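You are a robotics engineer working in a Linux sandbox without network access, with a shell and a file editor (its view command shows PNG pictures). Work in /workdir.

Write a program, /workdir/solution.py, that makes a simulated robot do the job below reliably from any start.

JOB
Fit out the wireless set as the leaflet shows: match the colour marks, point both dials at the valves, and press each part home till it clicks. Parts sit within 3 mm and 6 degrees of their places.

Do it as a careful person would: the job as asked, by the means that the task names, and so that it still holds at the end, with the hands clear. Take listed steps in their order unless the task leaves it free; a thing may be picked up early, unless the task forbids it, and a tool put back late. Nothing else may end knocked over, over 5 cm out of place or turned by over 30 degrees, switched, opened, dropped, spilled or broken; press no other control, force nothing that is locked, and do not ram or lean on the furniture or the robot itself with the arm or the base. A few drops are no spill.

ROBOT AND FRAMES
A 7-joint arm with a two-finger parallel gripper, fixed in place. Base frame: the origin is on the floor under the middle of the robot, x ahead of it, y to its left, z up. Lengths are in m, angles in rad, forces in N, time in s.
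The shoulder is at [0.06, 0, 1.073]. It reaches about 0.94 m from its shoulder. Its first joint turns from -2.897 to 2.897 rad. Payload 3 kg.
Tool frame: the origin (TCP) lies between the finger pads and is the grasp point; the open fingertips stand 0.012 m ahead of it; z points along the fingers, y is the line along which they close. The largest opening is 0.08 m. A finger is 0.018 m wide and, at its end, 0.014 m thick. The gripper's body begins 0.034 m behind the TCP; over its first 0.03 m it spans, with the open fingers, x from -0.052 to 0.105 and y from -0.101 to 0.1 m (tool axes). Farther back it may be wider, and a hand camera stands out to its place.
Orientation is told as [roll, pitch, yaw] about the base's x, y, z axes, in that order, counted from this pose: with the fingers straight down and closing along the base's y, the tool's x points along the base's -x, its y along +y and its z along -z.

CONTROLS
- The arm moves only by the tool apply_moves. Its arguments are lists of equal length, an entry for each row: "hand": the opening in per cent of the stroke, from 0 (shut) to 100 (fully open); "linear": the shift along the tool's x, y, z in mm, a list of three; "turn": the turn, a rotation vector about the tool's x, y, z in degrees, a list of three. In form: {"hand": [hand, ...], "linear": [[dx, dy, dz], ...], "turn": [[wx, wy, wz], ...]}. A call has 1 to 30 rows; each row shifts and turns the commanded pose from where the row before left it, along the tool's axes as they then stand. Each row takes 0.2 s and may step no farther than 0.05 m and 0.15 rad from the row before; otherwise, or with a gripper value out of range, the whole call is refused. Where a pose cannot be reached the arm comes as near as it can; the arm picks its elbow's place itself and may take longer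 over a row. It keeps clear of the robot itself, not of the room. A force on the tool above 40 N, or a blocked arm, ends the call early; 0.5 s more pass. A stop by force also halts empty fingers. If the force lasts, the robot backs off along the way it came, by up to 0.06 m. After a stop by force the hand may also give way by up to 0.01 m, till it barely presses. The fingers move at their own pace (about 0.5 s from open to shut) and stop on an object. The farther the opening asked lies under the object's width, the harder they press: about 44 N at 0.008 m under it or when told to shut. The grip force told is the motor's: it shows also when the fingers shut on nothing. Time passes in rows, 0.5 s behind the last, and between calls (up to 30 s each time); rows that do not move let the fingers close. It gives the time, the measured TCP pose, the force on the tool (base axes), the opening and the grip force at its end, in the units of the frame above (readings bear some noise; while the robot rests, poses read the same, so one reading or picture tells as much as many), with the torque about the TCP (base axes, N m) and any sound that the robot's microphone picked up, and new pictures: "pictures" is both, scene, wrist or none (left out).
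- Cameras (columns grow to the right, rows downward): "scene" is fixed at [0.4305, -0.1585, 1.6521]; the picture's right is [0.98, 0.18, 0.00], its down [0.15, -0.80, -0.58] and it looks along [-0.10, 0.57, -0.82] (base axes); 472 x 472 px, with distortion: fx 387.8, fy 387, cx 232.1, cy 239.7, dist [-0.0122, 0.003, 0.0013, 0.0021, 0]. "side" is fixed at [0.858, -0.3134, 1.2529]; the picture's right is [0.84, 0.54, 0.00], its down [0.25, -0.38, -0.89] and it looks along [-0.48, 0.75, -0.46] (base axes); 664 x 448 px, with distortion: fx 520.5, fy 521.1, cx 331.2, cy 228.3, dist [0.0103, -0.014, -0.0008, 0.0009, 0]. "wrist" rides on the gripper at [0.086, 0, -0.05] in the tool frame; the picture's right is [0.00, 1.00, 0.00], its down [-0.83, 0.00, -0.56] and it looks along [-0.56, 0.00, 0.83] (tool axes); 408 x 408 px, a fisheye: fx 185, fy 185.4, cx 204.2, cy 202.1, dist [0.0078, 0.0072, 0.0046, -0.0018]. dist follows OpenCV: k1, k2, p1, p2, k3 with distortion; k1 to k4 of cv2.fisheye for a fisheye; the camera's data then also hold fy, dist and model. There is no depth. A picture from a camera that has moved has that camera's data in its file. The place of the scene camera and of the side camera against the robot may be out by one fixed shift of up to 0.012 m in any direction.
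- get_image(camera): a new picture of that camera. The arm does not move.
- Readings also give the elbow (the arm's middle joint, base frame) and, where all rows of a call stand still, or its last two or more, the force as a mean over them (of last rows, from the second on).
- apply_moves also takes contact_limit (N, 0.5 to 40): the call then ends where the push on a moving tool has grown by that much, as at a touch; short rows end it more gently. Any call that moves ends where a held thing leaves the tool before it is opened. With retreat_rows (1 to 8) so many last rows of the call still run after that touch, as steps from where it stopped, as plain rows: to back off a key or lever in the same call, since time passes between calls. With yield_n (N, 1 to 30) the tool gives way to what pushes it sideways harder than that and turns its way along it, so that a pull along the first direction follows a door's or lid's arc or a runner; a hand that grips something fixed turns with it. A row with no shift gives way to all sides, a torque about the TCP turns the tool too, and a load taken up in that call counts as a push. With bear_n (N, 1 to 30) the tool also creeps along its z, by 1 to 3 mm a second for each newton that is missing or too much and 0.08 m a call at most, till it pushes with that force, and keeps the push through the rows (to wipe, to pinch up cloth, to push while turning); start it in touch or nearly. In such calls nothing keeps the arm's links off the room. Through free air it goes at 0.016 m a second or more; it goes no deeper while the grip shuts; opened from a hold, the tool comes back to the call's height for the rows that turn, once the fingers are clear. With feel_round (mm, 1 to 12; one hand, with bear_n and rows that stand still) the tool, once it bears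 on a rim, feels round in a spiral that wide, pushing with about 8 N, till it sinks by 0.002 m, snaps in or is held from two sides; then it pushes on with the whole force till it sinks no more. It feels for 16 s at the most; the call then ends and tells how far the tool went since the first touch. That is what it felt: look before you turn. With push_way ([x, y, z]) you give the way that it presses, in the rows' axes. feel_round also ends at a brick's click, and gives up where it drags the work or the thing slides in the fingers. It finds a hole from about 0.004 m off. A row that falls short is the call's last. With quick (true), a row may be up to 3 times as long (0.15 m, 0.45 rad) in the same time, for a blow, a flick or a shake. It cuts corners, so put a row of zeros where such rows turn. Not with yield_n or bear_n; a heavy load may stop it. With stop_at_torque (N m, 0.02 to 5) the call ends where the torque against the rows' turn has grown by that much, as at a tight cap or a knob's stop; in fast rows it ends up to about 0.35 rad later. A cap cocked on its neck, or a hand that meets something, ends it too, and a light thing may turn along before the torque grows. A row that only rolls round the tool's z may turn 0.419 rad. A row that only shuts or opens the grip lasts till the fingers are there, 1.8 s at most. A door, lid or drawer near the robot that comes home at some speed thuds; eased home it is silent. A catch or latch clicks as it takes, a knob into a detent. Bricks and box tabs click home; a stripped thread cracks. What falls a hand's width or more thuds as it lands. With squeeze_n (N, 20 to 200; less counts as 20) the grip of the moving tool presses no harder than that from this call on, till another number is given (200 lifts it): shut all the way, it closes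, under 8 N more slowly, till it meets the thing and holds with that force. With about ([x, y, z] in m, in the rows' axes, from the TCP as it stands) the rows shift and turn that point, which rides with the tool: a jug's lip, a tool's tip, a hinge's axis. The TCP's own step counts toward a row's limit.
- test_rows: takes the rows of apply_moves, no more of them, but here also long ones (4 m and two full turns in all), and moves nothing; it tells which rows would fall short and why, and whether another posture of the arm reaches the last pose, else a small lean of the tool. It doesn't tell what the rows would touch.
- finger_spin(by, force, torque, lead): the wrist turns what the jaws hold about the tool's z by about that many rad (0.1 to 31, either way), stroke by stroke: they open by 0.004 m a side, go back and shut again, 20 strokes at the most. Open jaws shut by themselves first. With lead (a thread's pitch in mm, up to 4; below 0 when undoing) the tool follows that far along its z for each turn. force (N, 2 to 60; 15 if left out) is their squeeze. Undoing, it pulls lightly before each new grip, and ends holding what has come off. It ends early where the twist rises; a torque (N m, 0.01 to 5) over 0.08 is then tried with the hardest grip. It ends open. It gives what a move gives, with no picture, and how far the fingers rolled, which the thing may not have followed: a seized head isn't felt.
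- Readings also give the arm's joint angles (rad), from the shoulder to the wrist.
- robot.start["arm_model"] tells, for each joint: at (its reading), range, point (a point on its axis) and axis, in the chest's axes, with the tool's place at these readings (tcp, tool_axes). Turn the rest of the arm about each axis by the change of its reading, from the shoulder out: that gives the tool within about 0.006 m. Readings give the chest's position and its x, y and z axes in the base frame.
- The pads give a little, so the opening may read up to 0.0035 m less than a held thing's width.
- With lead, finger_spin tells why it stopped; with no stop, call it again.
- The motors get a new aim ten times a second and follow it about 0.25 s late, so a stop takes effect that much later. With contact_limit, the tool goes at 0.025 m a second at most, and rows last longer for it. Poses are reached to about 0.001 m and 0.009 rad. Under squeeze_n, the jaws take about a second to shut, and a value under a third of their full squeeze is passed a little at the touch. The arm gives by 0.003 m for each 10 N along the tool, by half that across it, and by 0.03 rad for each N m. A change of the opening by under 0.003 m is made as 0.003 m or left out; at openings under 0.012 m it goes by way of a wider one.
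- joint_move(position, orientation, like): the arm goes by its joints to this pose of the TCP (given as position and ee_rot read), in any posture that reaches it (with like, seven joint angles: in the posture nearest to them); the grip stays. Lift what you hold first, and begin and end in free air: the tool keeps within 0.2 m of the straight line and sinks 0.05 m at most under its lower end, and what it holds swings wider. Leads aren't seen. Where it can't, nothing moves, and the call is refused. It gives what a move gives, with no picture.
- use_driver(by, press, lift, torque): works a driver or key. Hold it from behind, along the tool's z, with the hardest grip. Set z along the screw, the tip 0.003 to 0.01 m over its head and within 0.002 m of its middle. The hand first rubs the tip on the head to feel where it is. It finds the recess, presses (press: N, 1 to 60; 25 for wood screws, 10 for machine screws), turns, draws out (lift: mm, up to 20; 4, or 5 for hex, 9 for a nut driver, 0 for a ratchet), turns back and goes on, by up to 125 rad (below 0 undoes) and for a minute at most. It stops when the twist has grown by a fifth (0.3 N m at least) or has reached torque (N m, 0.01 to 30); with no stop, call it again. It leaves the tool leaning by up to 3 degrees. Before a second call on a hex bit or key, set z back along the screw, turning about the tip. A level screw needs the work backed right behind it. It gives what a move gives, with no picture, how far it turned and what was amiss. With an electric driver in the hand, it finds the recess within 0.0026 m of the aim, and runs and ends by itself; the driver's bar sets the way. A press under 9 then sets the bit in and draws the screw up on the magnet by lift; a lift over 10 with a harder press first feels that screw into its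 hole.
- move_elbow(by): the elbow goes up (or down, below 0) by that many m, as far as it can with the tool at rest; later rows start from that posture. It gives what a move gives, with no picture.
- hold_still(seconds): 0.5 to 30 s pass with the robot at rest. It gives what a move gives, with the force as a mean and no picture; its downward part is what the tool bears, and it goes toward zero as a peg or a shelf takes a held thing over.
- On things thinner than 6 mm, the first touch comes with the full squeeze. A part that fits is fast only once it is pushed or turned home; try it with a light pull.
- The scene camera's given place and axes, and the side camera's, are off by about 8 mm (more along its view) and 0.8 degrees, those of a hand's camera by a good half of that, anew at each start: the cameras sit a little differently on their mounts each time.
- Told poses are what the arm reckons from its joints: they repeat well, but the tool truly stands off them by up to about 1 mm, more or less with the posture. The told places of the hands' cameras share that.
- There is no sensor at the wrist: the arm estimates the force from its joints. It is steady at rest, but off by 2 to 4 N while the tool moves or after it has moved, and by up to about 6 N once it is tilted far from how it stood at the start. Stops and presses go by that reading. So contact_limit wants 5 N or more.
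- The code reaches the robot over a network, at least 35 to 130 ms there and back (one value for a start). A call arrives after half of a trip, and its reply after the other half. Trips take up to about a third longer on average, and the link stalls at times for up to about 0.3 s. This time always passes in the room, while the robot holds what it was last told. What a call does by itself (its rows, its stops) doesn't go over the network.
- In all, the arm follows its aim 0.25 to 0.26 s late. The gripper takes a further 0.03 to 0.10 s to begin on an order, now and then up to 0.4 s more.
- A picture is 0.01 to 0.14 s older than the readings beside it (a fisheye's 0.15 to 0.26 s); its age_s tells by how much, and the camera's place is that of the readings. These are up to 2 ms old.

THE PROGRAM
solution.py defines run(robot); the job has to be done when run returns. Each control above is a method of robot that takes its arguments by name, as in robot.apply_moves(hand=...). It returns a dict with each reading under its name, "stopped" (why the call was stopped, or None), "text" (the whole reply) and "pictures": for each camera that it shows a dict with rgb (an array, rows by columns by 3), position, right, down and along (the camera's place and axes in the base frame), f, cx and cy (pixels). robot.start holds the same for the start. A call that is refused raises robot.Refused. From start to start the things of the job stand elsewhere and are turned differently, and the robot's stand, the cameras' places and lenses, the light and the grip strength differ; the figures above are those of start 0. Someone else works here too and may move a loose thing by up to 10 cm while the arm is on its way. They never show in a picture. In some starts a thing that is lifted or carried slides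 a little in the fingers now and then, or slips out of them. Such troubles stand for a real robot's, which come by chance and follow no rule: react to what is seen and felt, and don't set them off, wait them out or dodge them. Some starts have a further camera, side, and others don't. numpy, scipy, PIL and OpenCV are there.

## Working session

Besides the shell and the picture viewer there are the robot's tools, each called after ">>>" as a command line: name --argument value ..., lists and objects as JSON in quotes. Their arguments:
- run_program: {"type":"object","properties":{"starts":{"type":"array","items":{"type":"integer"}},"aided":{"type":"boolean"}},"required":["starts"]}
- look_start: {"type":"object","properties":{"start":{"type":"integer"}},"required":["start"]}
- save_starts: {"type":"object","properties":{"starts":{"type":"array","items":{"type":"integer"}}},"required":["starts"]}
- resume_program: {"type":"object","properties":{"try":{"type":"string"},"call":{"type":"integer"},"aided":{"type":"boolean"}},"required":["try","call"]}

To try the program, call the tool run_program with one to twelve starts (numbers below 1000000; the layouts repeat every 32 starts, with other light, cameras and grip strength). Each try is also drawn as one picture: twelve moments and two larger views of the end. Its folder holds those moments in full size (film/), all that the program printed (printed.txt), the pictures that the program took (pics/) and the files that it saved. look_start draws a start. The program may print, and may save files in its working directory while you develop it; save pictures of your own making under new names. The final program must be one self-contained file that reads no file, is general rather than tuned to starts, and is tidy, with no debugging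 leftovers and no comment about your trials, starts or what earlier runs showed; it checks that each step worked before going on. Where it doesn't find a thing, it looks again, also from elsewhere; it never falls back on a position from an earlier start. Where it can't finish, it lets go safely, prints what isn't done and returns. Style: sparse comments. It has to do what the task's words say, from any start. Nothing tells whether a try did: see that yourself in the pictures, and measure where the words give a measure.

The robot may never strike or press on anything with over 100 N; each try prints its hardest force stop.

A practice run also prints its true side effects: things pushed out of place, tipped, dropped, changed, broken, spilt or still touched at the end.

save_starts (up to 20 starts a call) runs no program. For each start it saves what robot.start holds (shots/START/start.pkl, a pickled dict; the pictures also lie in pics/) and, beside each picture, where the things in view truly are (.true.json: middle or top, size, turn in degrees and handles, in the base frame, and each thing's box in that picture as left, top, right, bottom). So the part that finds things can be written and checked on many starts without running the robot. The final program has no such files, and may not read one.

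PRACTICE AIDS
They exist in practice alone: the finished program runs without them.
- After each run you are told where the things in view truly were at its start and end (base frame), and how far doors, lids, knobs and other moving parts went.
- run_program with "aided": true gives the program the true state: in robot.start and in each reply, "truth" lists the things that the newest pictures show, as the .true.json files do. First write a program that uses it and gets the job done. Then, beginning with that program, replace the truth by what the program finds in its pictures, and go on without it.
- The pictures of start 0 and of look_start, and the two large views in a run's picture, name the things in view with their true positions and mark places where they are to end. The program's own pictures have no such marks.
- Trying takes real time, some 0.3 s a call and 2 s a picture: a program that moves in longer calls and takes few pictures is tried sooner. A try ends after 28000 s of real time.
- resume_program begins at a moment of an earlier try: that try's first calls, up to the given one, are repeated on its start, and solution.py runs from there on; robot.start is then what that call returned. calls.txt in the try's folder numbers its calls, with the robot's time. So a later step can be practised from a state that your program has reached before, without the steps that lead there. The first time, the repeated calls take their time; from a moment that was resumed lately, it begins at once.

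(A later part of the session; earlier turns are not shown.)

>>> run_program --starts '[4]' --aided true

```text
start 4: the program ran to its end; ended at 26 s after 34 calls; force stops 0; side effects: none; picture: runs/004_start4/film.png
truly, at the start (base frame, m): silver valve middle [0.494, 0.475, 0.758], turned 55.0 degrees; blue valve middle [0.712, 0.398, 0.791], turned -108.0 degrees; silver valve middle [0.732, 0.461, 0.791], turned -108.0 degrees; orange valve middle [0.752, 0.524, 0.791], turned -108.0 degrees; silver valve middle [0.653, 0.452, 0.791], turned -108.0 degrees; red coil middle [0.786, -0.075, 0.748], turned 85.0 degrees; yellow coil middle [0.551, -0.037, 0.748], turned 81.0 degrees; green coil middle [0.845, -0.184, 0.748], turned -139.0 degrees; crystal detector middle [0.533, 0.103, 0.748], turned 77.0 degrees; white link plug middle [0.441, 0.134, 0.748], turned 114.0 degrees; white link plug middle [0.466, -0.122, 0.748], turned 24.0 degrees; tuning dial middle [0.468, 0.249, 0.752], turned 144.0 degrees; tuning dial middle [0.572, 0.215, 0.752], turned -53.0 degrees; small cream knob middle [0.569, 0.313, 0.75], turned 21.0 degrees; small cream knob middle [0.518, -0.186, 0.75], turned -177.0 degrees; small cream knob middle [0.537, -0.099, 0.75], turned 33.0 degrees
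truly, at the end (base frame, m): silver valve middle [0.494, 0.475, 0.758], turned 55.0 degrees; blue valve middle [0.712, 0.398, 0.791], turned -108.0 degrees; silver valve middle [0.732, 0.461, 0.791], turned -108.0 degrees; orange valve middle [0.752, 0.524, 0.791], turned -108.0 degrees; silver valve middle [0.653, 0.452, 0.791], turned -108.0 degrees; red coil middle [0.786, -0.075, 0.748], turned 85.0 degrees; yellow coil middle [0.551, -0.037, 0.748], turned 81.0 degrees; green coil middle [0.845, -0.184, 0.748], turned -139.0 degrees; crystal detector middle [0.533, 0.103, 0.748], turned 77.0 degrees; white link plug middle [0.441, 0.134, 0.748], turned 114.0 degrees; white link plug middle [0.466, -0.122, 0.748], turned 24.0 degrees; tuning dial middle [0.468, 0.249, 0.752], turned 144.0 degrees; tuning dial middle [0.572, 0.215, 0.752], turned -53.0 degrees; small cream knob middle [0.569, 0.313, 0.75], turned 21.0 degrees; small cream knob middle [0.518, -0.186, 0.75], turned -177.0 degrees; small cream knob middle [0.537, -0.099, 0.75], turned 33.0 degrees
0072,  0.0046, -0.0018]), 'model': 'fisheye', 'age_s': 0.237}
every row is in reach | 5 rows [ 0.0013  0.0025 -0.0012] [-0.002  0.007  0.001] 18.8 0.2951009273529053 4.40365195274353
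wrist 1.662458896636963 dict_keys(['stopped', 'text', 'taken', 'truth', 'pictures']) {'position': array([ 0.5152, -0.0773,  0.8706]), 'right': array([-1.0e-04,  1.0e+00, -2.7e-03]), 'down': array([0.8314, 0.0016, 0.5556]), 'along': array([ 0.5556, -0.0022, -0.8314]), 'f': 185.0, 'cx': 204.2, 'cy': 202.1, 'fy': 185.4, 'dist': array([ 0.0078,  0.0072,  0.0046, -0.0018]), 'model': 'fisheye', 'age_s': 0.232}
every row is in reach | 12 rows [-0.0022 -0.0028  0.0007] [ 0.004 -0.009  0.002] 22.7 0.29949426651000977 5.10971212387085
scene 1.2304902076721191 dict_keys(['stopped', 'text', 'taken', 'truth', 'pictures']) {'position': array([0.1652, 0.6125, 1.6339]), 'right': array([-0.6784, -0.7347,  0.    ]), 'down': array([-0.615 ,  0.5679, -0.5471]), 'along': array([ 0.4019, -0.3711, -0.8371]), 'f': 419.3, 'cx': 232.1, 'cy': 239.7, 'fy': 418.4, 'dist': array([-0.0122,  0.003 ,  0.0013,  0.0021,  0.    ]), 'model': 'radial', 'age_s': 0.102}
side 1.4187264442443848 dict_keys(['stopped', 'text', 'taken', 'truth', 'pictures']) {'position': array([ 0.1852, -0.6611,  1.1238]), 'right': array([ 0.8943, -0.4475,  0.    ]), 'down': array([-0.1307, -0.2611, -0.9564]), 'along': array([ 0.428 ,  0.8553, -0.292 ]), 'f': 558.0, 'cx': 331.2, 'cy': 228.3, 'fy': 558.6, 'dist': array([ 0.0103, -0.014 , -0.0008,  0.0009,  0.    ]), 'model': 'radial', 'age_s': 0.1}
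every row is in reach | 13 rows [ 1.0e-04  3.0e-04 -1.2e-03] [-0.      0.002   0.0012] 26.1 0.2880423069000244 3.8984878063201904
scene 1.1823232173919678 dict_keys(['stopped', 'text', 'taken', 'truth', 'pictures']) {'position': array([0.1652, 0.6125, 1.6339]), 'right': array([-0.6784, -0.7347,  0.    ]), 'down': array([-0.615 ,  0.5679, -0.5471]), 'along': array([ 0.4019, -0.3711, -0.8371]), 'f': 419.3, 'cx': 232.1, 'cy': 239.7, 'fy': 418.4, 'dist': array([-0.0122,  0.003 ,  0.0013,  0.0021,  0.    ]), 'model': 'radial', 'age_s': 0.092}
side 1.4896879196166992 dict_keys(['stopped', 'text', 'taken', 'truth', 'pictures']) {'position': array([ 0.1852, -0.6611,  1.1238]), 'right': array([ 0.8943, -0.4475,  0.    ]), 'down': array([-0.1307, -0.2611, -0.9564]), 'along': array([ 0.428 ,  0.8553, -0.292 ]), 'f': 558.0, 'cx': 331.2, 'cy': 228.3, 'fy': 558.6, 'dist': array([ 0.0103, -0.014 , -0.0008,  0.0009,  0.    ]), 'model': 'radial', 'age_s': 0.1}
```

```bash
cd /workdir; ls runs/004_start4 runs/004_start4/pics; cut -c1-420 runs/004_start4/printed.txt | grep -v "^wrist\|^scene\|^side" | head -40; head -8 runs/004_start4/calls.txt | cut -c1-200
```

```text
runs/004_start4:
calls.txt
film
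film.png
pics
printed.txt
solution.py

runs/004_start4/pics:
000_scene.json
000_scene.png
000_side.json
000_side.png
000_wrist.json
000_wrist.png
003_wrist.json
003_wrist.png
006_wrist.json
006_wrist.png
010_wrist.json
010_wrist.png
013_wrist.json
013_wrist.png
019_wrist.json
019_wrist.png
022_wrist.json
022_wrist.png
025_wrist.json
025_wrist.png
029_wrist.json
029_wrist.png
032_scene.json
032_scene.png
033_side.json
033_side.png
036_scene.json
036_scene.png
037_side.json
037_side.png
/workdir/runs/004_start4 ['.link', 'solution.py', 'printed.txt', 'pics'] True 3.13.15 (main, Aug  5 2026, 12:25:43) [GCC 15.3.0] 2
dict_keys(['stopped', 'text', 'clock', 'position', 'ee_rot', 'ft_force', 'torque', 'width', 'gripper_force', 'joint angles', 'elbow', 'chest position', 'chest axes', 'truth', 'pictures', 'arm_model'])
[{'name': 'silver valve', 'centre': [0.494, 0.475, 0.758], 'size': [0.04, 0.04, 0.087], 'yaw': 55.0, 'tilt': 84, 'foot_top_z': [0.729, 0.788]}, {'name': 'blue valve', 'centre': [0.712, 0.398, 0.791], 'size': [0.04, 0.04, 0.087], 'yaw': -108.0, 'tilt': 0, 'foot_top_z': [0.748, 0.835]}, {'name': 'silver valve', 'centre': [0.732, 0.461, 0.791], 'size': [0.04, 0.04, 0.087], 'yaw': -108.0, 'tilt': 0, 'foot_top_z': [0.748,
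every row is in reach | 5 rows [-5.e-04  1.e-04  7.e-04] [ 0.0026  0.0025 -0.0016] 2.4 0.27953505516052246 2.9381659030914307
clock: 2.4
position: [0.5995, 0.1701, 1.0007]
ee_rot: [0.002, 0.003, -0.211]
ft_force: [0.2, -0.2, -1.1]
torque: [0.06, 0.04, -0.2]
width: 0.0799
gripper_force: 0.0
joint angles: [0.154, 0.131, 0.155, 2.094, -0.023, 0.92, 0.531]
elbow: [0.1791, 0.0311, 1.3761]
joints allow a turn about the tool's z of: [1.571, -4.189]
chest position: [-0.0, -0.0, 1.073]
chest axes: [[1.0, 0.0, 0.0], [0.0, 1.0, 0.0], [0.0, 0.0, 1.0]]
{'stopped': None, 'clock': 2.4, 'position': [0.5995, 0.1701, 1.0007], 'ee_rot': [0.002, 0.003, -0.211], 'ft_force': [0.2, -0.2, -1.1], 'torque': [0.06, 0.04, -0.2], 'width': 0.0799, 'gripper_force': 0.0, 'joint angles': [0.154, 0.131, 0.155, 2.094, -0.023, 0.92, 0.531], 'elbow': [0.1791, 0.0311, 1.3761], "joints allow a turn about the tool's z of": [1.571, -4.189], 'chest position': [-0.0, -0.0, 1.073], 'chest axes':
every row is in reach | 4 rows [ 1.e-04  1.e-04 -1.e-04] [-0.0043 -0.0011 -0.0006] 4.7 0.2864551544189453 2.6303980350494385
every row is in reach | 2 rows [ 8.e-04 -6.e-04  1.e-04] [ 0.0013 -0.0033  0.0004] 6.6 0.248032808303833 2.2288832664489746
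every row is in reach | 4 rows [-0.0002  0.0004 -0.0002] [-0.0001 -0.0007 -0.0006] 8.3 0.25882411003112793 2.4611549377441406
every row is in reach | 6 rows [-0.0002 -0.0009  0.0007] [0.     0.     0.0054] 10.3 0.26038622856140137 2.6584889888763428
every row is in reach | 8 rows [ 0.0011  0.0008 -0.0002] [-0.002  0.    -0.004] 12.6 0.22063946723937988 4.083643436431885
every row is in reach | 6 rows [-4.e-04 -8.e-04 -1.e-04] [ 0.002 -0.002 -0.002] 14.7 0.3085165023803711 3.6255483627319336
every row is in reach | 4 rows [ 1.e-04 -9.e-04 -1.e-04] [0.    0.004 0.   ] 16.3 0.22617030143737793 2.410263776779175
every row is in reach | 5 rows [ 0.0013  0.0025 -0.0012] [-0.002  0.007  0.001] 18.8 0.2951009273529053 4.40365195274353
every row is in reach | 12 rows [-0.0022 -0.0028  0.0007] [ 0.004 -0.009  0.002] 22.7 0.29949426651000977 5.10971212387085
every row is in reach | 13 rows [ 1.0e-04  3.0e-04 -1.2e-03] [-0.      0.002   0.0012] 26.1 0.2880423069000244 3.8984878063201904
1 0.1 s test_rows
2 2.4 s apply_moves
3 2.5 s get_image
4 2.6 s test_rows
5 4.7 s apply_moves
6 4.8 s get_image
7 4.9 s test_rows
8 6.6 s apply_moves
```

```bash
cd /workdir; cat > mont.py <<'E'
import sys,cv2,numpy as np
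def mont(files,out,cols=3,scale=1.0,crop=None):
    ims=[]
    for f in files:
        a=cv2.imread(f) if isinstance(f,str) else f
        if crop: a=a[crop[1]:crop[3],crop[0]:crop[2]]
        a=cv2.resize(a,None,fx=scale,fy=scale,interpolation=cv2.INTER_CUBIC)
        if isinstance(f,str): cv2.putText(a,f.split('/')[-1][:3],(2,12),0,0.45,(0,255,255),1)
        ims.append(a)
    h=max(a.shape[0] for a in ims);w=max(a.shape[1] for a in ims)
    cols=min(cols,len(ims)); W=np.zeros((h*((len(ims)+cols-1)//cols),w*cols,3),np.uint8)
    for i,a in enumerate(ims): W[i//cols*h:i//cols*h+a.shape[0],i%cols*w:i%cols*w+a.shape[1]]=a
    cv2.imwrite(out,W)
if __name__=='__main__':
    import glob
    d=glob.glob('runs/'+sys.argv[1]+'*')[0]; sc=float(sys.argv[2]); cols=int(sys.argv[3]); crop=None; fs=[]
    for a in sys.argv[4:]:
        if ',' in a: crop=[int(x) for x in a.split(',')]
        else: fs+=sorted(glob.glob(f'{d}/pics/{a}*.png'))
    mont(fs,'v/a.png',cols,sc,crop)
E
python3 mont.py 004 2 2 006 010 013 019; cp v/a.png v/b.png; python3 mont.py 004 2 2 022 025 029 003
```

```text
(no output)
```

View /workdir/v/b.png

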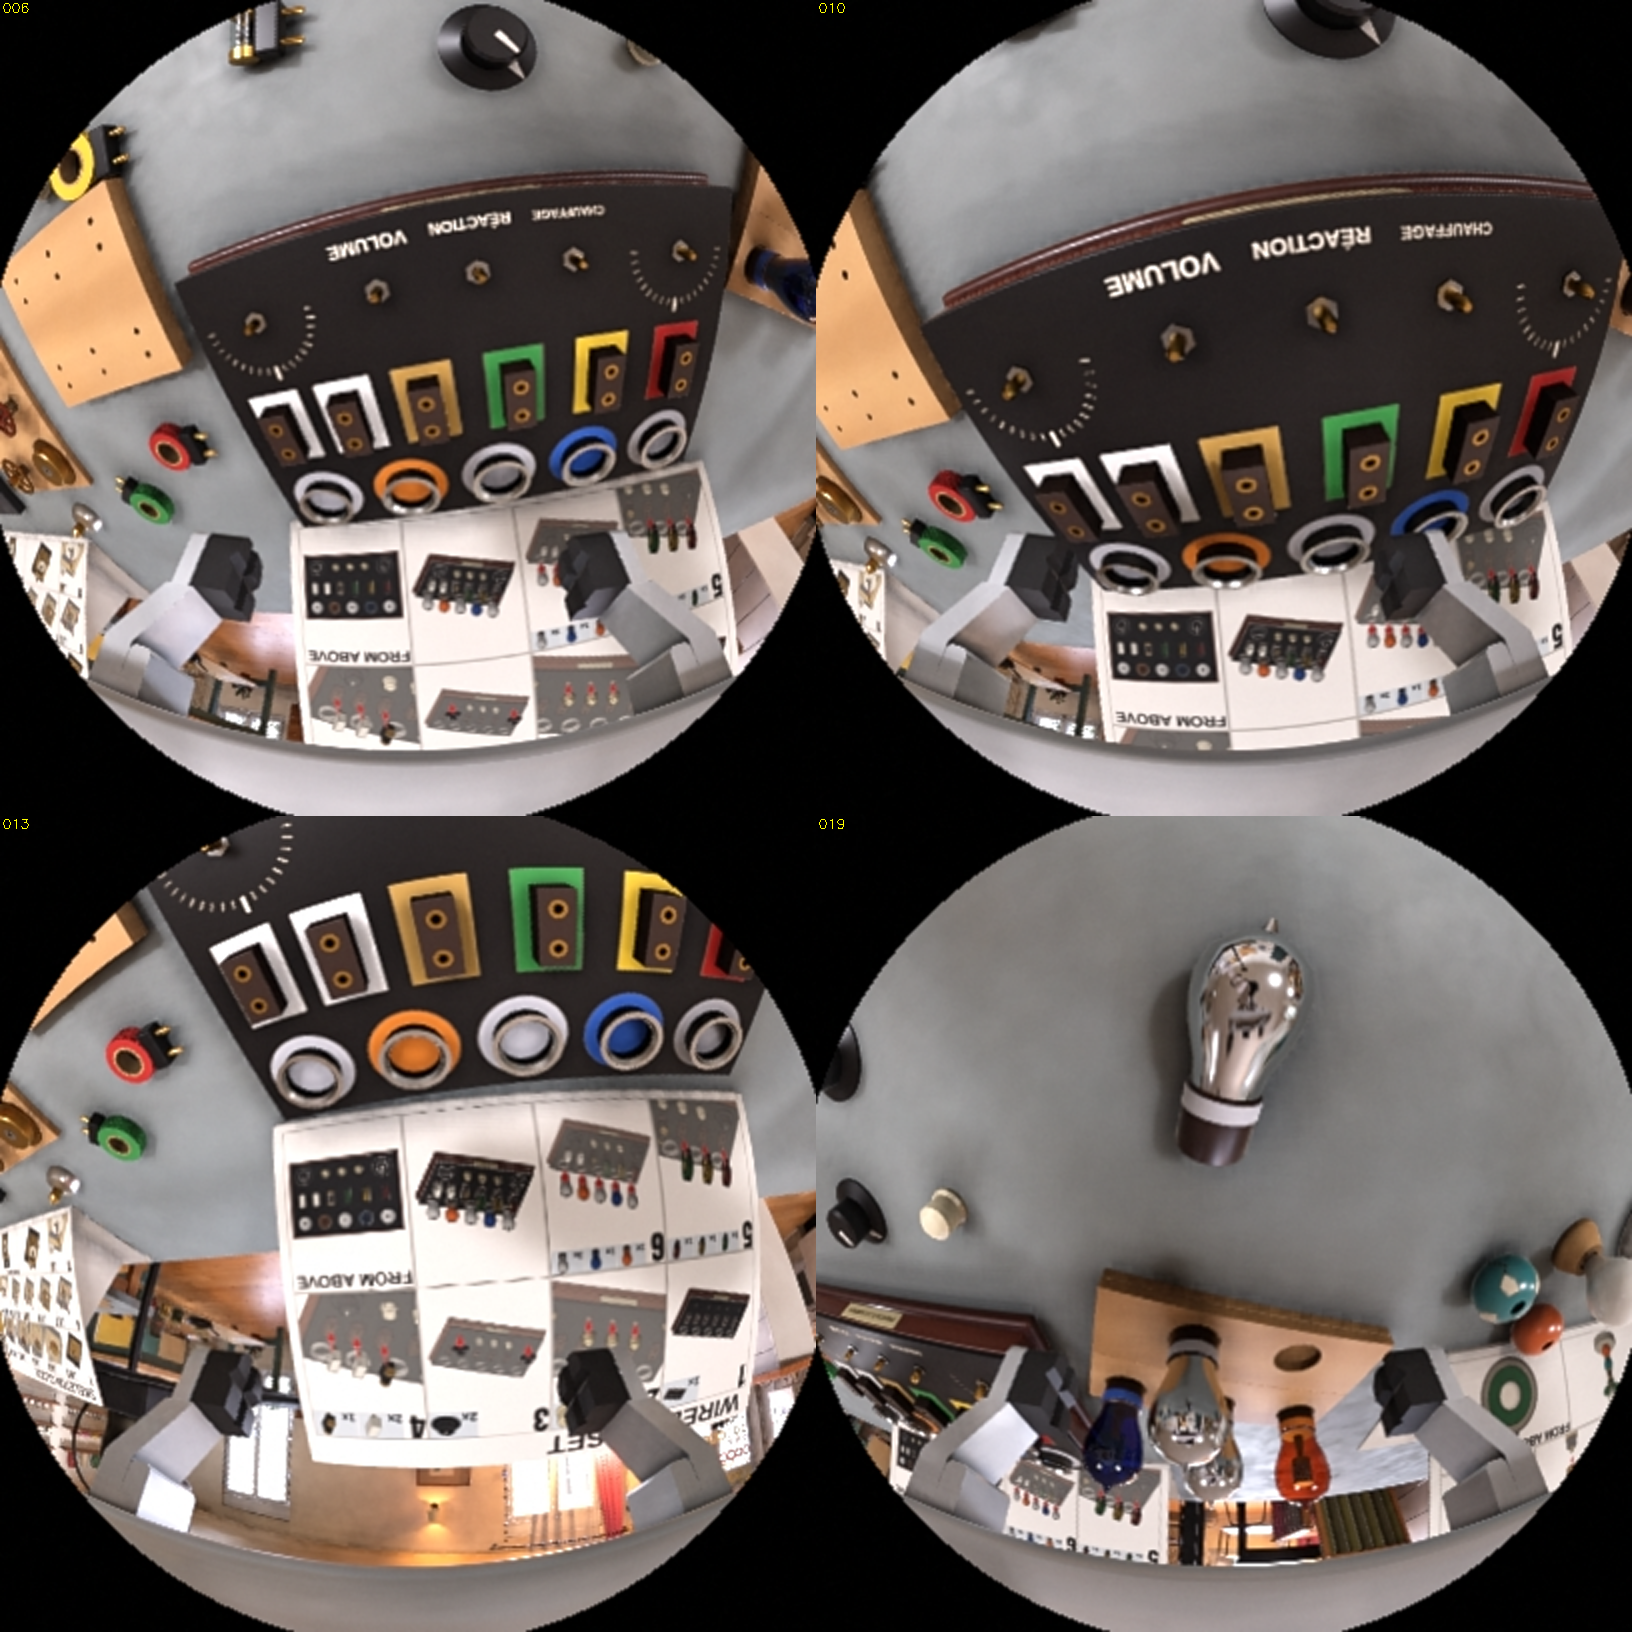

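View /workdir/v/a.png

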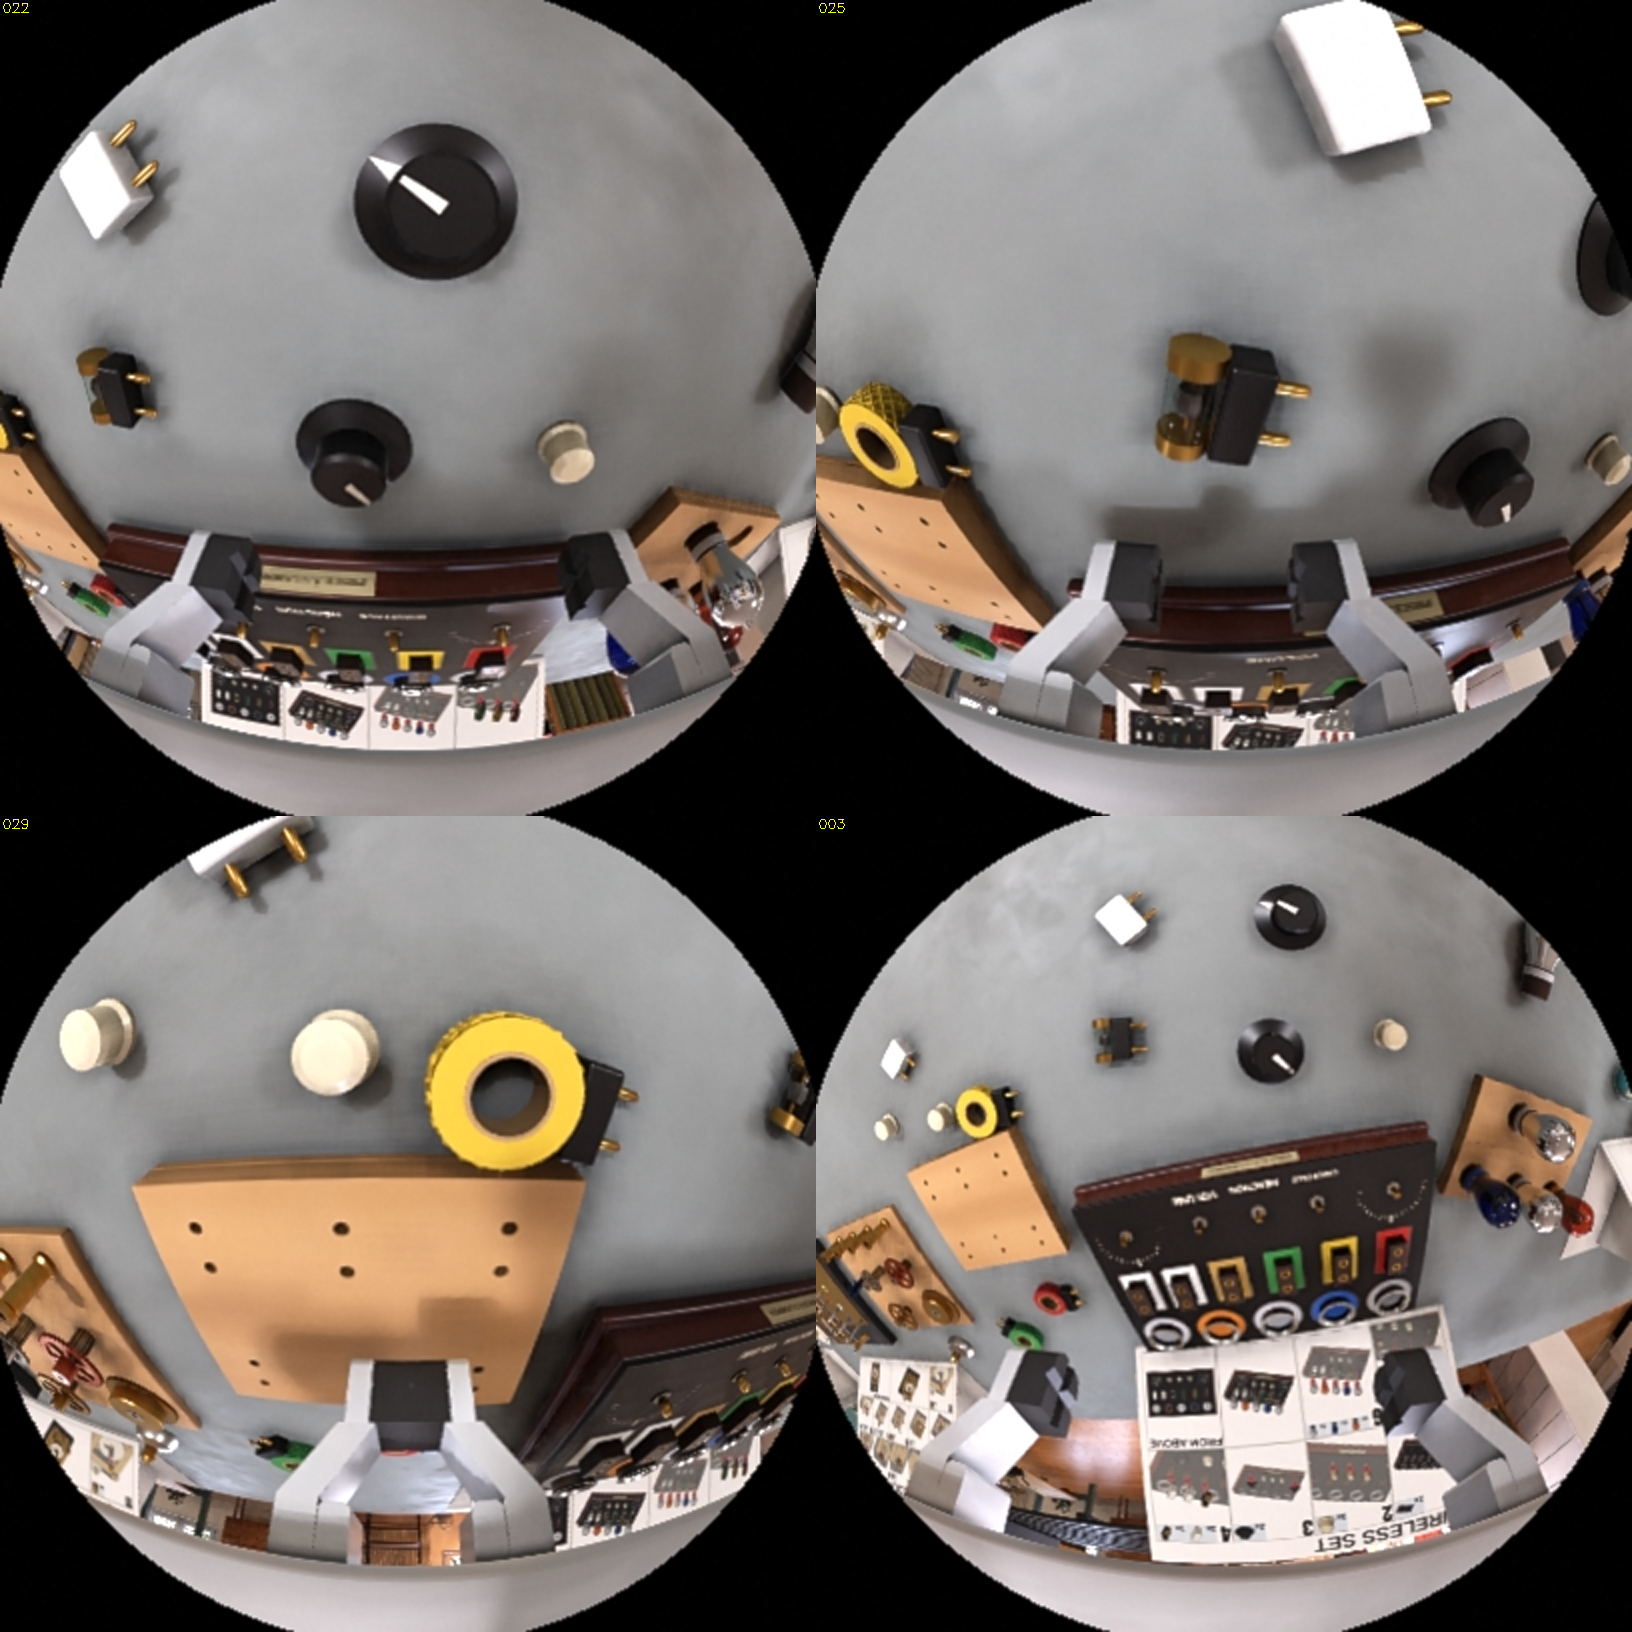

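```bash
cd /workdir; python3 mont.py 004 1.3 2 032 033 036 037
```

```text
(no output)
```

View /workdir/v/a.png

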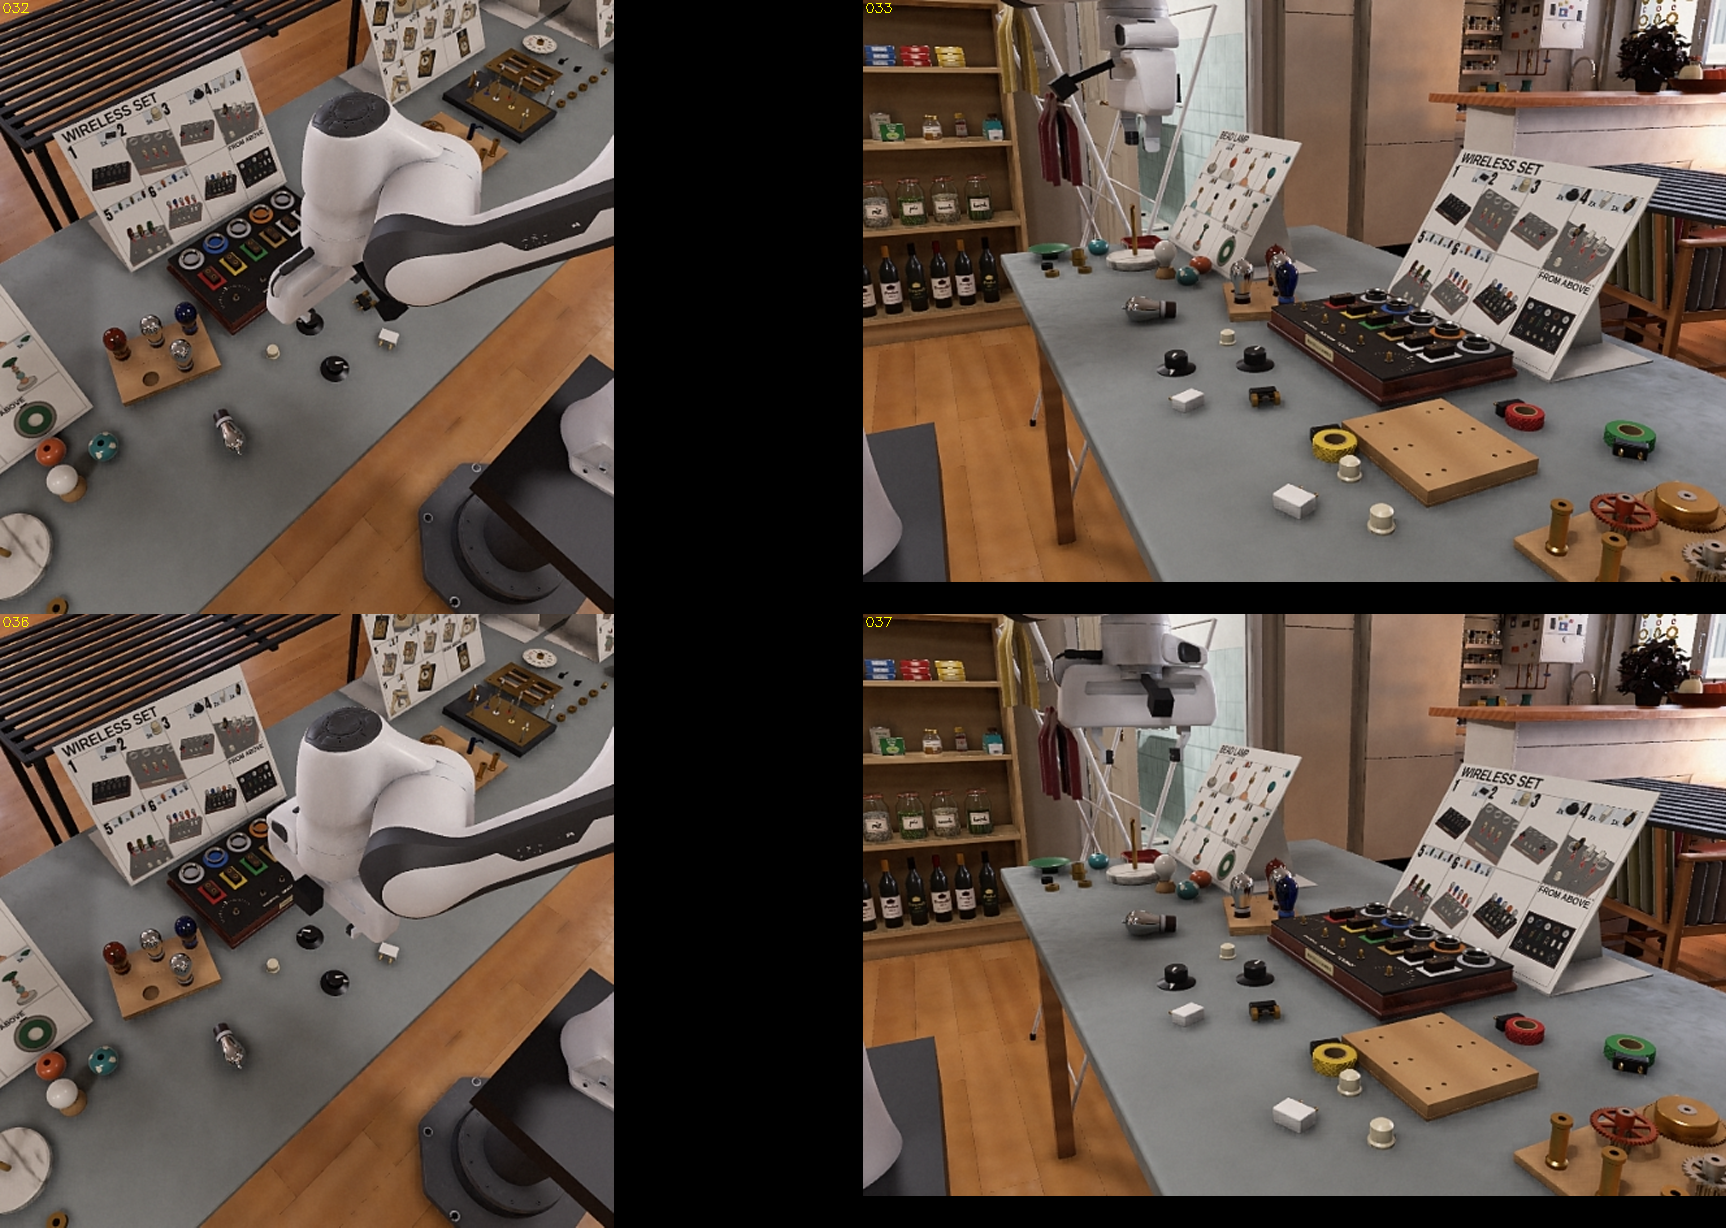

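```bash
cd /workdir; cat > xl.py <<'E'
import numpy as np, os, time, sys
from scipy.spatial.transform import Rotation as Ro
np.set_printoptions(precision=4,suppress=True,linewidth=150)
R0=np.diag([-1.,1,-1])
def E(*e): return Ro.from_euler('xyz',e,degrees=True).as_matrix()@R0
def rv(v): return Ro.from_rotvec(v).as_matrix()
def pose(r): return np.array(r['position']), Ro.from_euler('xyz',r['ee_rot']).as_matrix()@R0
def rows(p,R,p1,R1,hand=100,step=0.04):
    v=Ro.from_matrix(R.T@R1).as_rotvec()
    n=int(max(1,np.ceil(np.linalg.norm(p1-p)/step),np.ceil(np.linalg.norm(v)/0.13)))
    L=[];T=[]
    for i in range(n):
        Ri=R@Ro.from_rotvec(v*i/n).as_matrix()
        L.append((Ri.T@(p1-p)/n*1000).tolist());T.append(np.degrees(v/n).tolist())
    return dict(hand=[hand]*n,linear=L,turn=T)
class X:
    def __init__(s,robot): s.robot=robot; s.r=robot.start; s.hand=100
    def go(s,p1,R1=None,hand=None,step=0.04,v=False,**k):
        if hand is not None: s.hand=hand
        p,R=pose(s.r); p1=np.array(p1,float)
        if R1 is None: R1=R
        t=time.time()
        s.r=s.robot.apply_moves(**rows(p,R,p1,R1,s.hand,step),**k)
        p,R=pose(s.r)
        if v: print('go',p,'err',(p-p1)*1000,Ro.from_matrix(R@R1.T).as_rotvec(),'F',s.r['ft_force'],s.r['torque'],'w',s.r['width'],s.r['gripper_force'],'t',s.r['clock'],round(time.time()-t,1),s.r['stopped'],s.extra())
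        return s.r
    def extra(s):
        return [l for l in s.r['text'].split('\n') if l.split(':')[0] not in ('clock','position','ee_rot','ft_force','torque','width','gripper_force','joint angles','elbow','chest position','chest axes',"joints allow a turn about the tool's z of")]
    @property
    def p(s): return pose(s.r)[0]
    @property
    def R(s): return pose(s.r)[1]
    def pic(s,c='wrist'): return s.robot.get_image(camera=c)
E
cat > solution.py <<'E'
import sys; sys.path.insert(0,'/workdir')
from xl import *
def run(robot):
    x=X(robot); t0=time.time(); print(t0)
    if abs(x.p[0]-0.5355)<0.002:
        P=np.array([0.40,0.36,0.74])
        x.go(P+[0,0,0.15],E(0,0,0),v=True)
        for i in range(2):
            x.r=robot.apply_moves(hand=[100],linear=[[0,0,0]],turn=[[0,0,0]]); print(x.p,x.r['ee_rot'],x.r['clock'])
        for i in range(4):
            x.r=robot.apply_moves(hand=[100],linear=[[0.3,0,0]],turn=[[0,0,0]]); print(x.p,x.r['ee_rot'],x.r['clock'])
        P=np.array([0.45,0.38,0.74])
        for tilt,h in [(0,0.012),(20,0.015),(40,0.015),(50,0.02),(60,0.03),(70,0.04),(80,0.05)]:
            R=rv([0,0,-1.85])@E(0,-tilt,0)
            x.go(P+[0,0,h+0.03],R,hand=50)
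            x.go(P+[0,0,h-0.03],R,contact_limit=5,step=0.003,v=True); print('TILT',tilt,x.p[2]-0.74, x.r['joint angles'])
            x.go(x.p+[0,0,0.04],R)
        x.pic('side')
    else:
        P=np.array([0.40,-0.03,0.74])
        x.go(P+[0,0,0.15],E(0,0,0),v=True)
        for tilt,h in [(0,0.012),(-20,0.015),(-30,0.025),(-40,0.04),(-50,0.06),(-60,0.075)]:
            R=rv([0,0,1.4])@E(0,-tilt,0)
            x.go(P+[0,0,h+0.03],R,hand=50)
            x.go(P+[0,0,h-0.04],R,contact_limit=5,step=0.003,v=True); print('TILT',tilt,x.p[2]-0.74, x.r['joint angles'])
            x.go(x.p+[0,0,0.04],R)
        x.pic('side')
    print(time.time()-t0)
E
```

```text
(no output)
```

>>> run_program --starts '[4,9]'

```text
start 4: the program crashed; ended at 32 s after 24 calls; force stops 3, the hardest at 40 N; side effects: tsf valve0 is still touched; picture: runs/005_start4/film.png
truly, at the start (base frame, m): silver valve middle [0.494, 0.475, 0.758], turned 55.0 degrees; blue valve middle [0.712, 0.398, 0.791], turned -108.0 degrees; silver valve middle [0.732, 0.461, 0.791], turned -108.0 degrees; orange valve middle [0.752, 0.524, 0.791], turned -108.0 degrees; silver valve middle [0.653, 0.452, 0.791], turned -108.0 degrees; red coil middle [0.786, -0.075, 0.748], turned 85.0 degrees; yellow coil middle [0.551, -0.037, 0.748], turned 81.0 degrees; green coil middle [0.845, -0.184, 0.748], turned -139.0 degrees; crystal detector middle [0.533, 0.103, 0.748], turned 77.0 degrees; white link plug middle [0.441, 0.134, 0.748], turned 114.0 degrees; white link plug middle [0.466, -0.122, 0.748], turned 24.0 degrees; tuning dial middle [0.468, 0.249, 0.752], turned 144.0 degrees; tuning dial middle [0.572, 0.215, 0.752], turned -53.0 degrees; small cream knob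 middle [0.569, 0.313, 0.75], turned 21.0 degrees; small cream knob middle [0.518, -0.186, 0.75], turned -177.0 degrees; small cream knob middle [0.537, -0.099, 0.75], turned 33.0 degrees
truly, at the end (base frame, m): silver valve middle [0.494, 0.472, 0.758], turned 43.0 degrees; blue valve middle [0.712, 0.398, 0.791], turned -108.0 degrees; silver valve middle [0.732, 0.461, 0.791], turned -108.0 degrees; orange valve middle [0.752, 0.524, 0.791], turned -108.0 degrees; silver valve middle [0.653, 0.452, 0.791], turned -108.0 degrees; red coil middle [0.786, -0.075, 0.748], turned 85.0 degrees; yellow coil middle [0.551, -0.037, 0.748], turned 81.0 degrees; green coil middle [0.845, -0.184, 0.748], turned -139.0 degrees; crystal detector middle [0.533, 0.103, 0.748], turned 77.0 degrees; white link plug middle [0.441, 0.134, 0.748], turned 114.0 degrees; white link plug middle [0.466, -0.122, 0.748], turned 24.0 degrees; tuning dial middle [0.468, 0.249, 0.752], turned 144.0 degrees; tuning dial middle [0.572, 0.215, 0.752], turned -53.0 degrees; small cream knob middle [0.569, 0.313, 0.75], turned 21.0 degrees; small cream knob middle [0.518, -0.186, 0.75], turned -177.0 degrees; small cream knob middle [0.537, -0.099, 0.75], turned 33.0 degrees
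.4525 0.3862 0.7928] err [ 2.5  6.2 67.8] [ 0.0721 -0.0322  0.0086] F [-0.6, -0.8, -0.1] [0.13, 0.13, -0.06] w 0.0401 0.0 t 22.9 2.1 stopped in row 2: the force on the tool changed by as much as was asked; the commanded pose now lies on the row's line, as far along as the tool got ["stopped in row 2: the force on the tool changed by as much as was asked; the commanded pose now lies on the row's line, as far along as the tool got"]
TILT 40 0.05279999999999996 [1.866, 1.658, -1.452, 1.625, 1.115, 1.749, 2.058]
go [0.4519 0.3846 0.8109] err [ 1.9  4.6 80.9] [ 0.0864 -0.0275  0.0049] F [-0.1, -0.6, 1.7] [0.23, -0.09, 0.04] w 0.0401 0.0 t 26.9 2.6 stopped in row 3: the force on the tool changed by as much as was asked; the commanded pose now lies on the row's line, as far along as the tool got ['stops so far: 1, the hardest at 40 N', "stopped in row 3: the force on the tool changed by as much as was asked; the commanded pose now lies on the row's line, as far along as the tool got"]
TILT 50 0.07089999999999996 [1.798, 1.672, -1.478, 1.484, 0.993, 1.887, 2.075]
go [0.4509 0.3833 0.8293] err [ 0.9  3.3 89.3] [ 0.0867 -0.0286  0.0089] F [-0.9, -2.0, 0.7] [0.18, 0.11, -0.14] w 0.0401 0.0 t 30.0 2.8 stopped in row 3: the force on the tool changed by as much as was asked; the commanded pose now lies on the row's line, as far along as the tool got ['stops so far: 2, the hardest at 40 N', "stopped in row 3: the force on the tool changed by as much as was asked; the commanded pose now lies on the row's line, as far along as the tool got"]
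TILT 60 0.08930000000000005 [1.724, 1.7, -1.508, 1.323, 0.876, 2.032, 2.072]
Traceback (most recent call last):
  File "solution.py", line 16, in run
    x.go(P+[0,0,h-0.03],R,contact_limit=5,step=0.003,v=True); print('TILT',tilt,x.p[2]-0.74, x.r['joint angles'])
    ~~~~^^^^^^^^^^^^^^^^^^^^^^^^^^^^^^^^^^^^^^^^^^^^^^^^^^^^
  File "/workdir/xl.py", line 23, in go
    s.r=s.robot.apply_moves(**rows(p,R,p1,R1,s.hand,step),**k)
        ~~~~~~~~~~~~~~~~~~~^^^^^^^^^^^^^^^^^^^^^^^^^^^^^^^^^^^
Refused: hand must be a list of 1 to 30 entries

start 9: the program ran to its end; ended at 41 s after 20 calls; force stops 1, the hardest at 40 N; side effects: none; picture: runs/005_start9/film.png
truly, at the start (base frame, m): silver valve middle [0.552, 0.453, 0.791], turned -90.0 degrees; blue valve middle [0.822, 0.432, 0.758], turned 24.0 degrees; silver valve middle [0.624, 0.42, 0.791], turned -90.0 degrees; orange valve middle [0.699, 0.492, 0.758], turned -34.0 degrees; silver valve middle [0.552, 0.387, 0.791], turned -90.0 degrees; red coil middle [0.451, -0.203, 0.748], turned 15.0 degrees; yellow coil middle [0.796, -0.103, 0.748], turned -86.0 degrees; green coil middle [0.408, -0.091, 0.748], turned -43.0 degrees; crystal detector middle [0.501, -0.124, 0.748], turned -10.0 degrees; white link plug middle [0.643, -0.266, 0.748], turned -100.0 degrees; white link plug middle [0.709, -0.163, 0.748], turned 93.0 degrees; tuning dial middle [0.408, 0.289, 0.752], turned 94.0 degrees; tuning dial middle [0.522, 0.273, 0.752], turned 12.0 degrees; small cream knob middle [0.46, 0.148, 0.75], turned 161.0 degrees; small cream knob middle [0.434, -0.269, 0.75], turned 78.0 degrees; small cream knob middle [0.528, 0.159, 0.75], turned -142.0 degrees
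truly, at the end (base frame, m): silver valve middle [0.552, 0.453, 0.791], turned -90.0 degrees; blue valve middle [0.822, 0.432, 0.758], turned 24.0 degrees; silver valve middle [0.624, 0.42, 0.791], turned -90.0 degrees; orange valve middle [0.699, 0.492, 0.758], turned -34.0 degrees; silver valve middle [0.552, 0.387, 0.791], turned -90.0 degrees; red coil middle [0.451, -0.203, 0.748], turned 15.0 degrees; yellow coil middle [0.796, -0.103, 0.748], turned -86.0 degrees; green coil middle [0.408, -0.091, 0.748], turned -43.0 degrees; crystal detector middle [0.501, -0.124, 0.748], turned -10.0 degrees; white link plug middle [0.643, -0.266, 0.748], turned -100.0 degrees; white link plug middle [0.709, -0.163, 0.748], turned 93.0 degrees; tuning dial middle [0.408, 0.289, 0.752], turned 94.0 degrees; tuning dial middle [0.522, 0.273, 0.752], turned 12.0 degrees; small cream knob middle [0.46, 0.148, 0.75], turned 161.0 degrees; small cream knob middle [0.434, -0.269, 0.75], turned 78.0 degrees; small cream knob middle [0.528, 0.159, 0.75], turned -142.0 degrees
 was asked; the commanded pose now lies on the row's line, as far along as the tool got ["stopped in row 12: the force on the tool changed by as much as was asked; the commanded pose now lies on the row's line, as far along as the tool got"]
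TILT 0 0.0121 [0.091, 0.344, -0.019, 2.793, 0.668, 0.01, -1.993]
go [ 0.4009 -0.0298  0.7545] err [ 0.9  0.2 39.5] [ 0.002  -0.0003  0.005 ] F [0.3, 0.7, 4.1] [0.07, 0.09, -0.18] w 0.0401 0.2 t 13.7 4.3 stopped in row 12: the force on the tool changed by as much as was asked; the commanded pose now lies on the row's line, as far along as the tool got ["stopped in row 12: the force on the tool changed by as much as was asked; the commanded pose now lies on the row's line, as far along as the tool got"]
TILT -20 0.014499999999999957 [0.949, 0.492, -0.756, 2.796, 0.089, 0.113, -1.262]
go [ 0.3995 -0.0296  0.7551] err [-0.5  0.4 30.1] [-0.0001  0.0018  0.002 ] F [1.4, 0.6, 2.9] [0.12, 0.12, -0.06] w 0.04 0.0 t 19.1 5.3 stopped in row 15: the force on the tool passed its limit at 40 N (the readings are from after the stop); the commanded pose is now the measured one ['stops so far: 1, the hardest at 40 N', 'stopped in row 15: the force on the tool passed its limit at 40 N (the readings are from after the stop); the commanded pose is now the measured one']
TILT -30 0.015100000000000002 [1.183, 0.616, -0.881, 2.758, 0.04, 0.236, -1.107]
go [ 0.4    -0.0287  0.7553] err [ 0.   1.3 15.3] [-0.0016  0.0018 -0.0013] F [1.6, -1.2, 3.2] [0.21, 0.14, -0.07] w 0.04 0.1 t 25.8 6.4 stopped in row 21: the force on the tool changed by as much as was asked; the commanded pose now lies on the row's line, as far along as the tool got ['stops so far: 1, the hardest at 40 N', "stopped in row 21: the force on the tool changed by as much as was asked; the commanded pose now lies on the row's line, as far along as the tool got"]
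TILT -40 0.01529999999999998 [1.316, 0.737, -0.92, 2.698, -0.002, 0.377, -0.981]
go [ 0.3994 -0.0312  0.7602] err [-0.6 -1.2  0.2] [-0.0036 -0.0013  0.0003] F [2.1, -0.9, 3.2] [0.31, 0.13, -0.07] w 0.04 0.0 t 33.0 6.9 None ['stops so far: 1, the hardest at 40 N']
TILT -50 0.020199999999999996 [1.415, 0.845, -0.937, 2.642, -0.038, 0.527, -0.892]
go [ 0.4004 -0.0309  0.7757] err [ 0.4 -0.9  0.7] [-0.0063  0.0036 -0.0033] F [2.2, -1.0, 5.2] [0.5, 0.16, -0.23] w 0.04 0.0 t 40.2 7.4 None ['stops so far: 1, the hardest at 40 N']
TILT -60 0.035699999999999954 [1.501, 0.935, -0.958, 2.58, -0.065, 0.705, -0.852]
64.78761625289917
```

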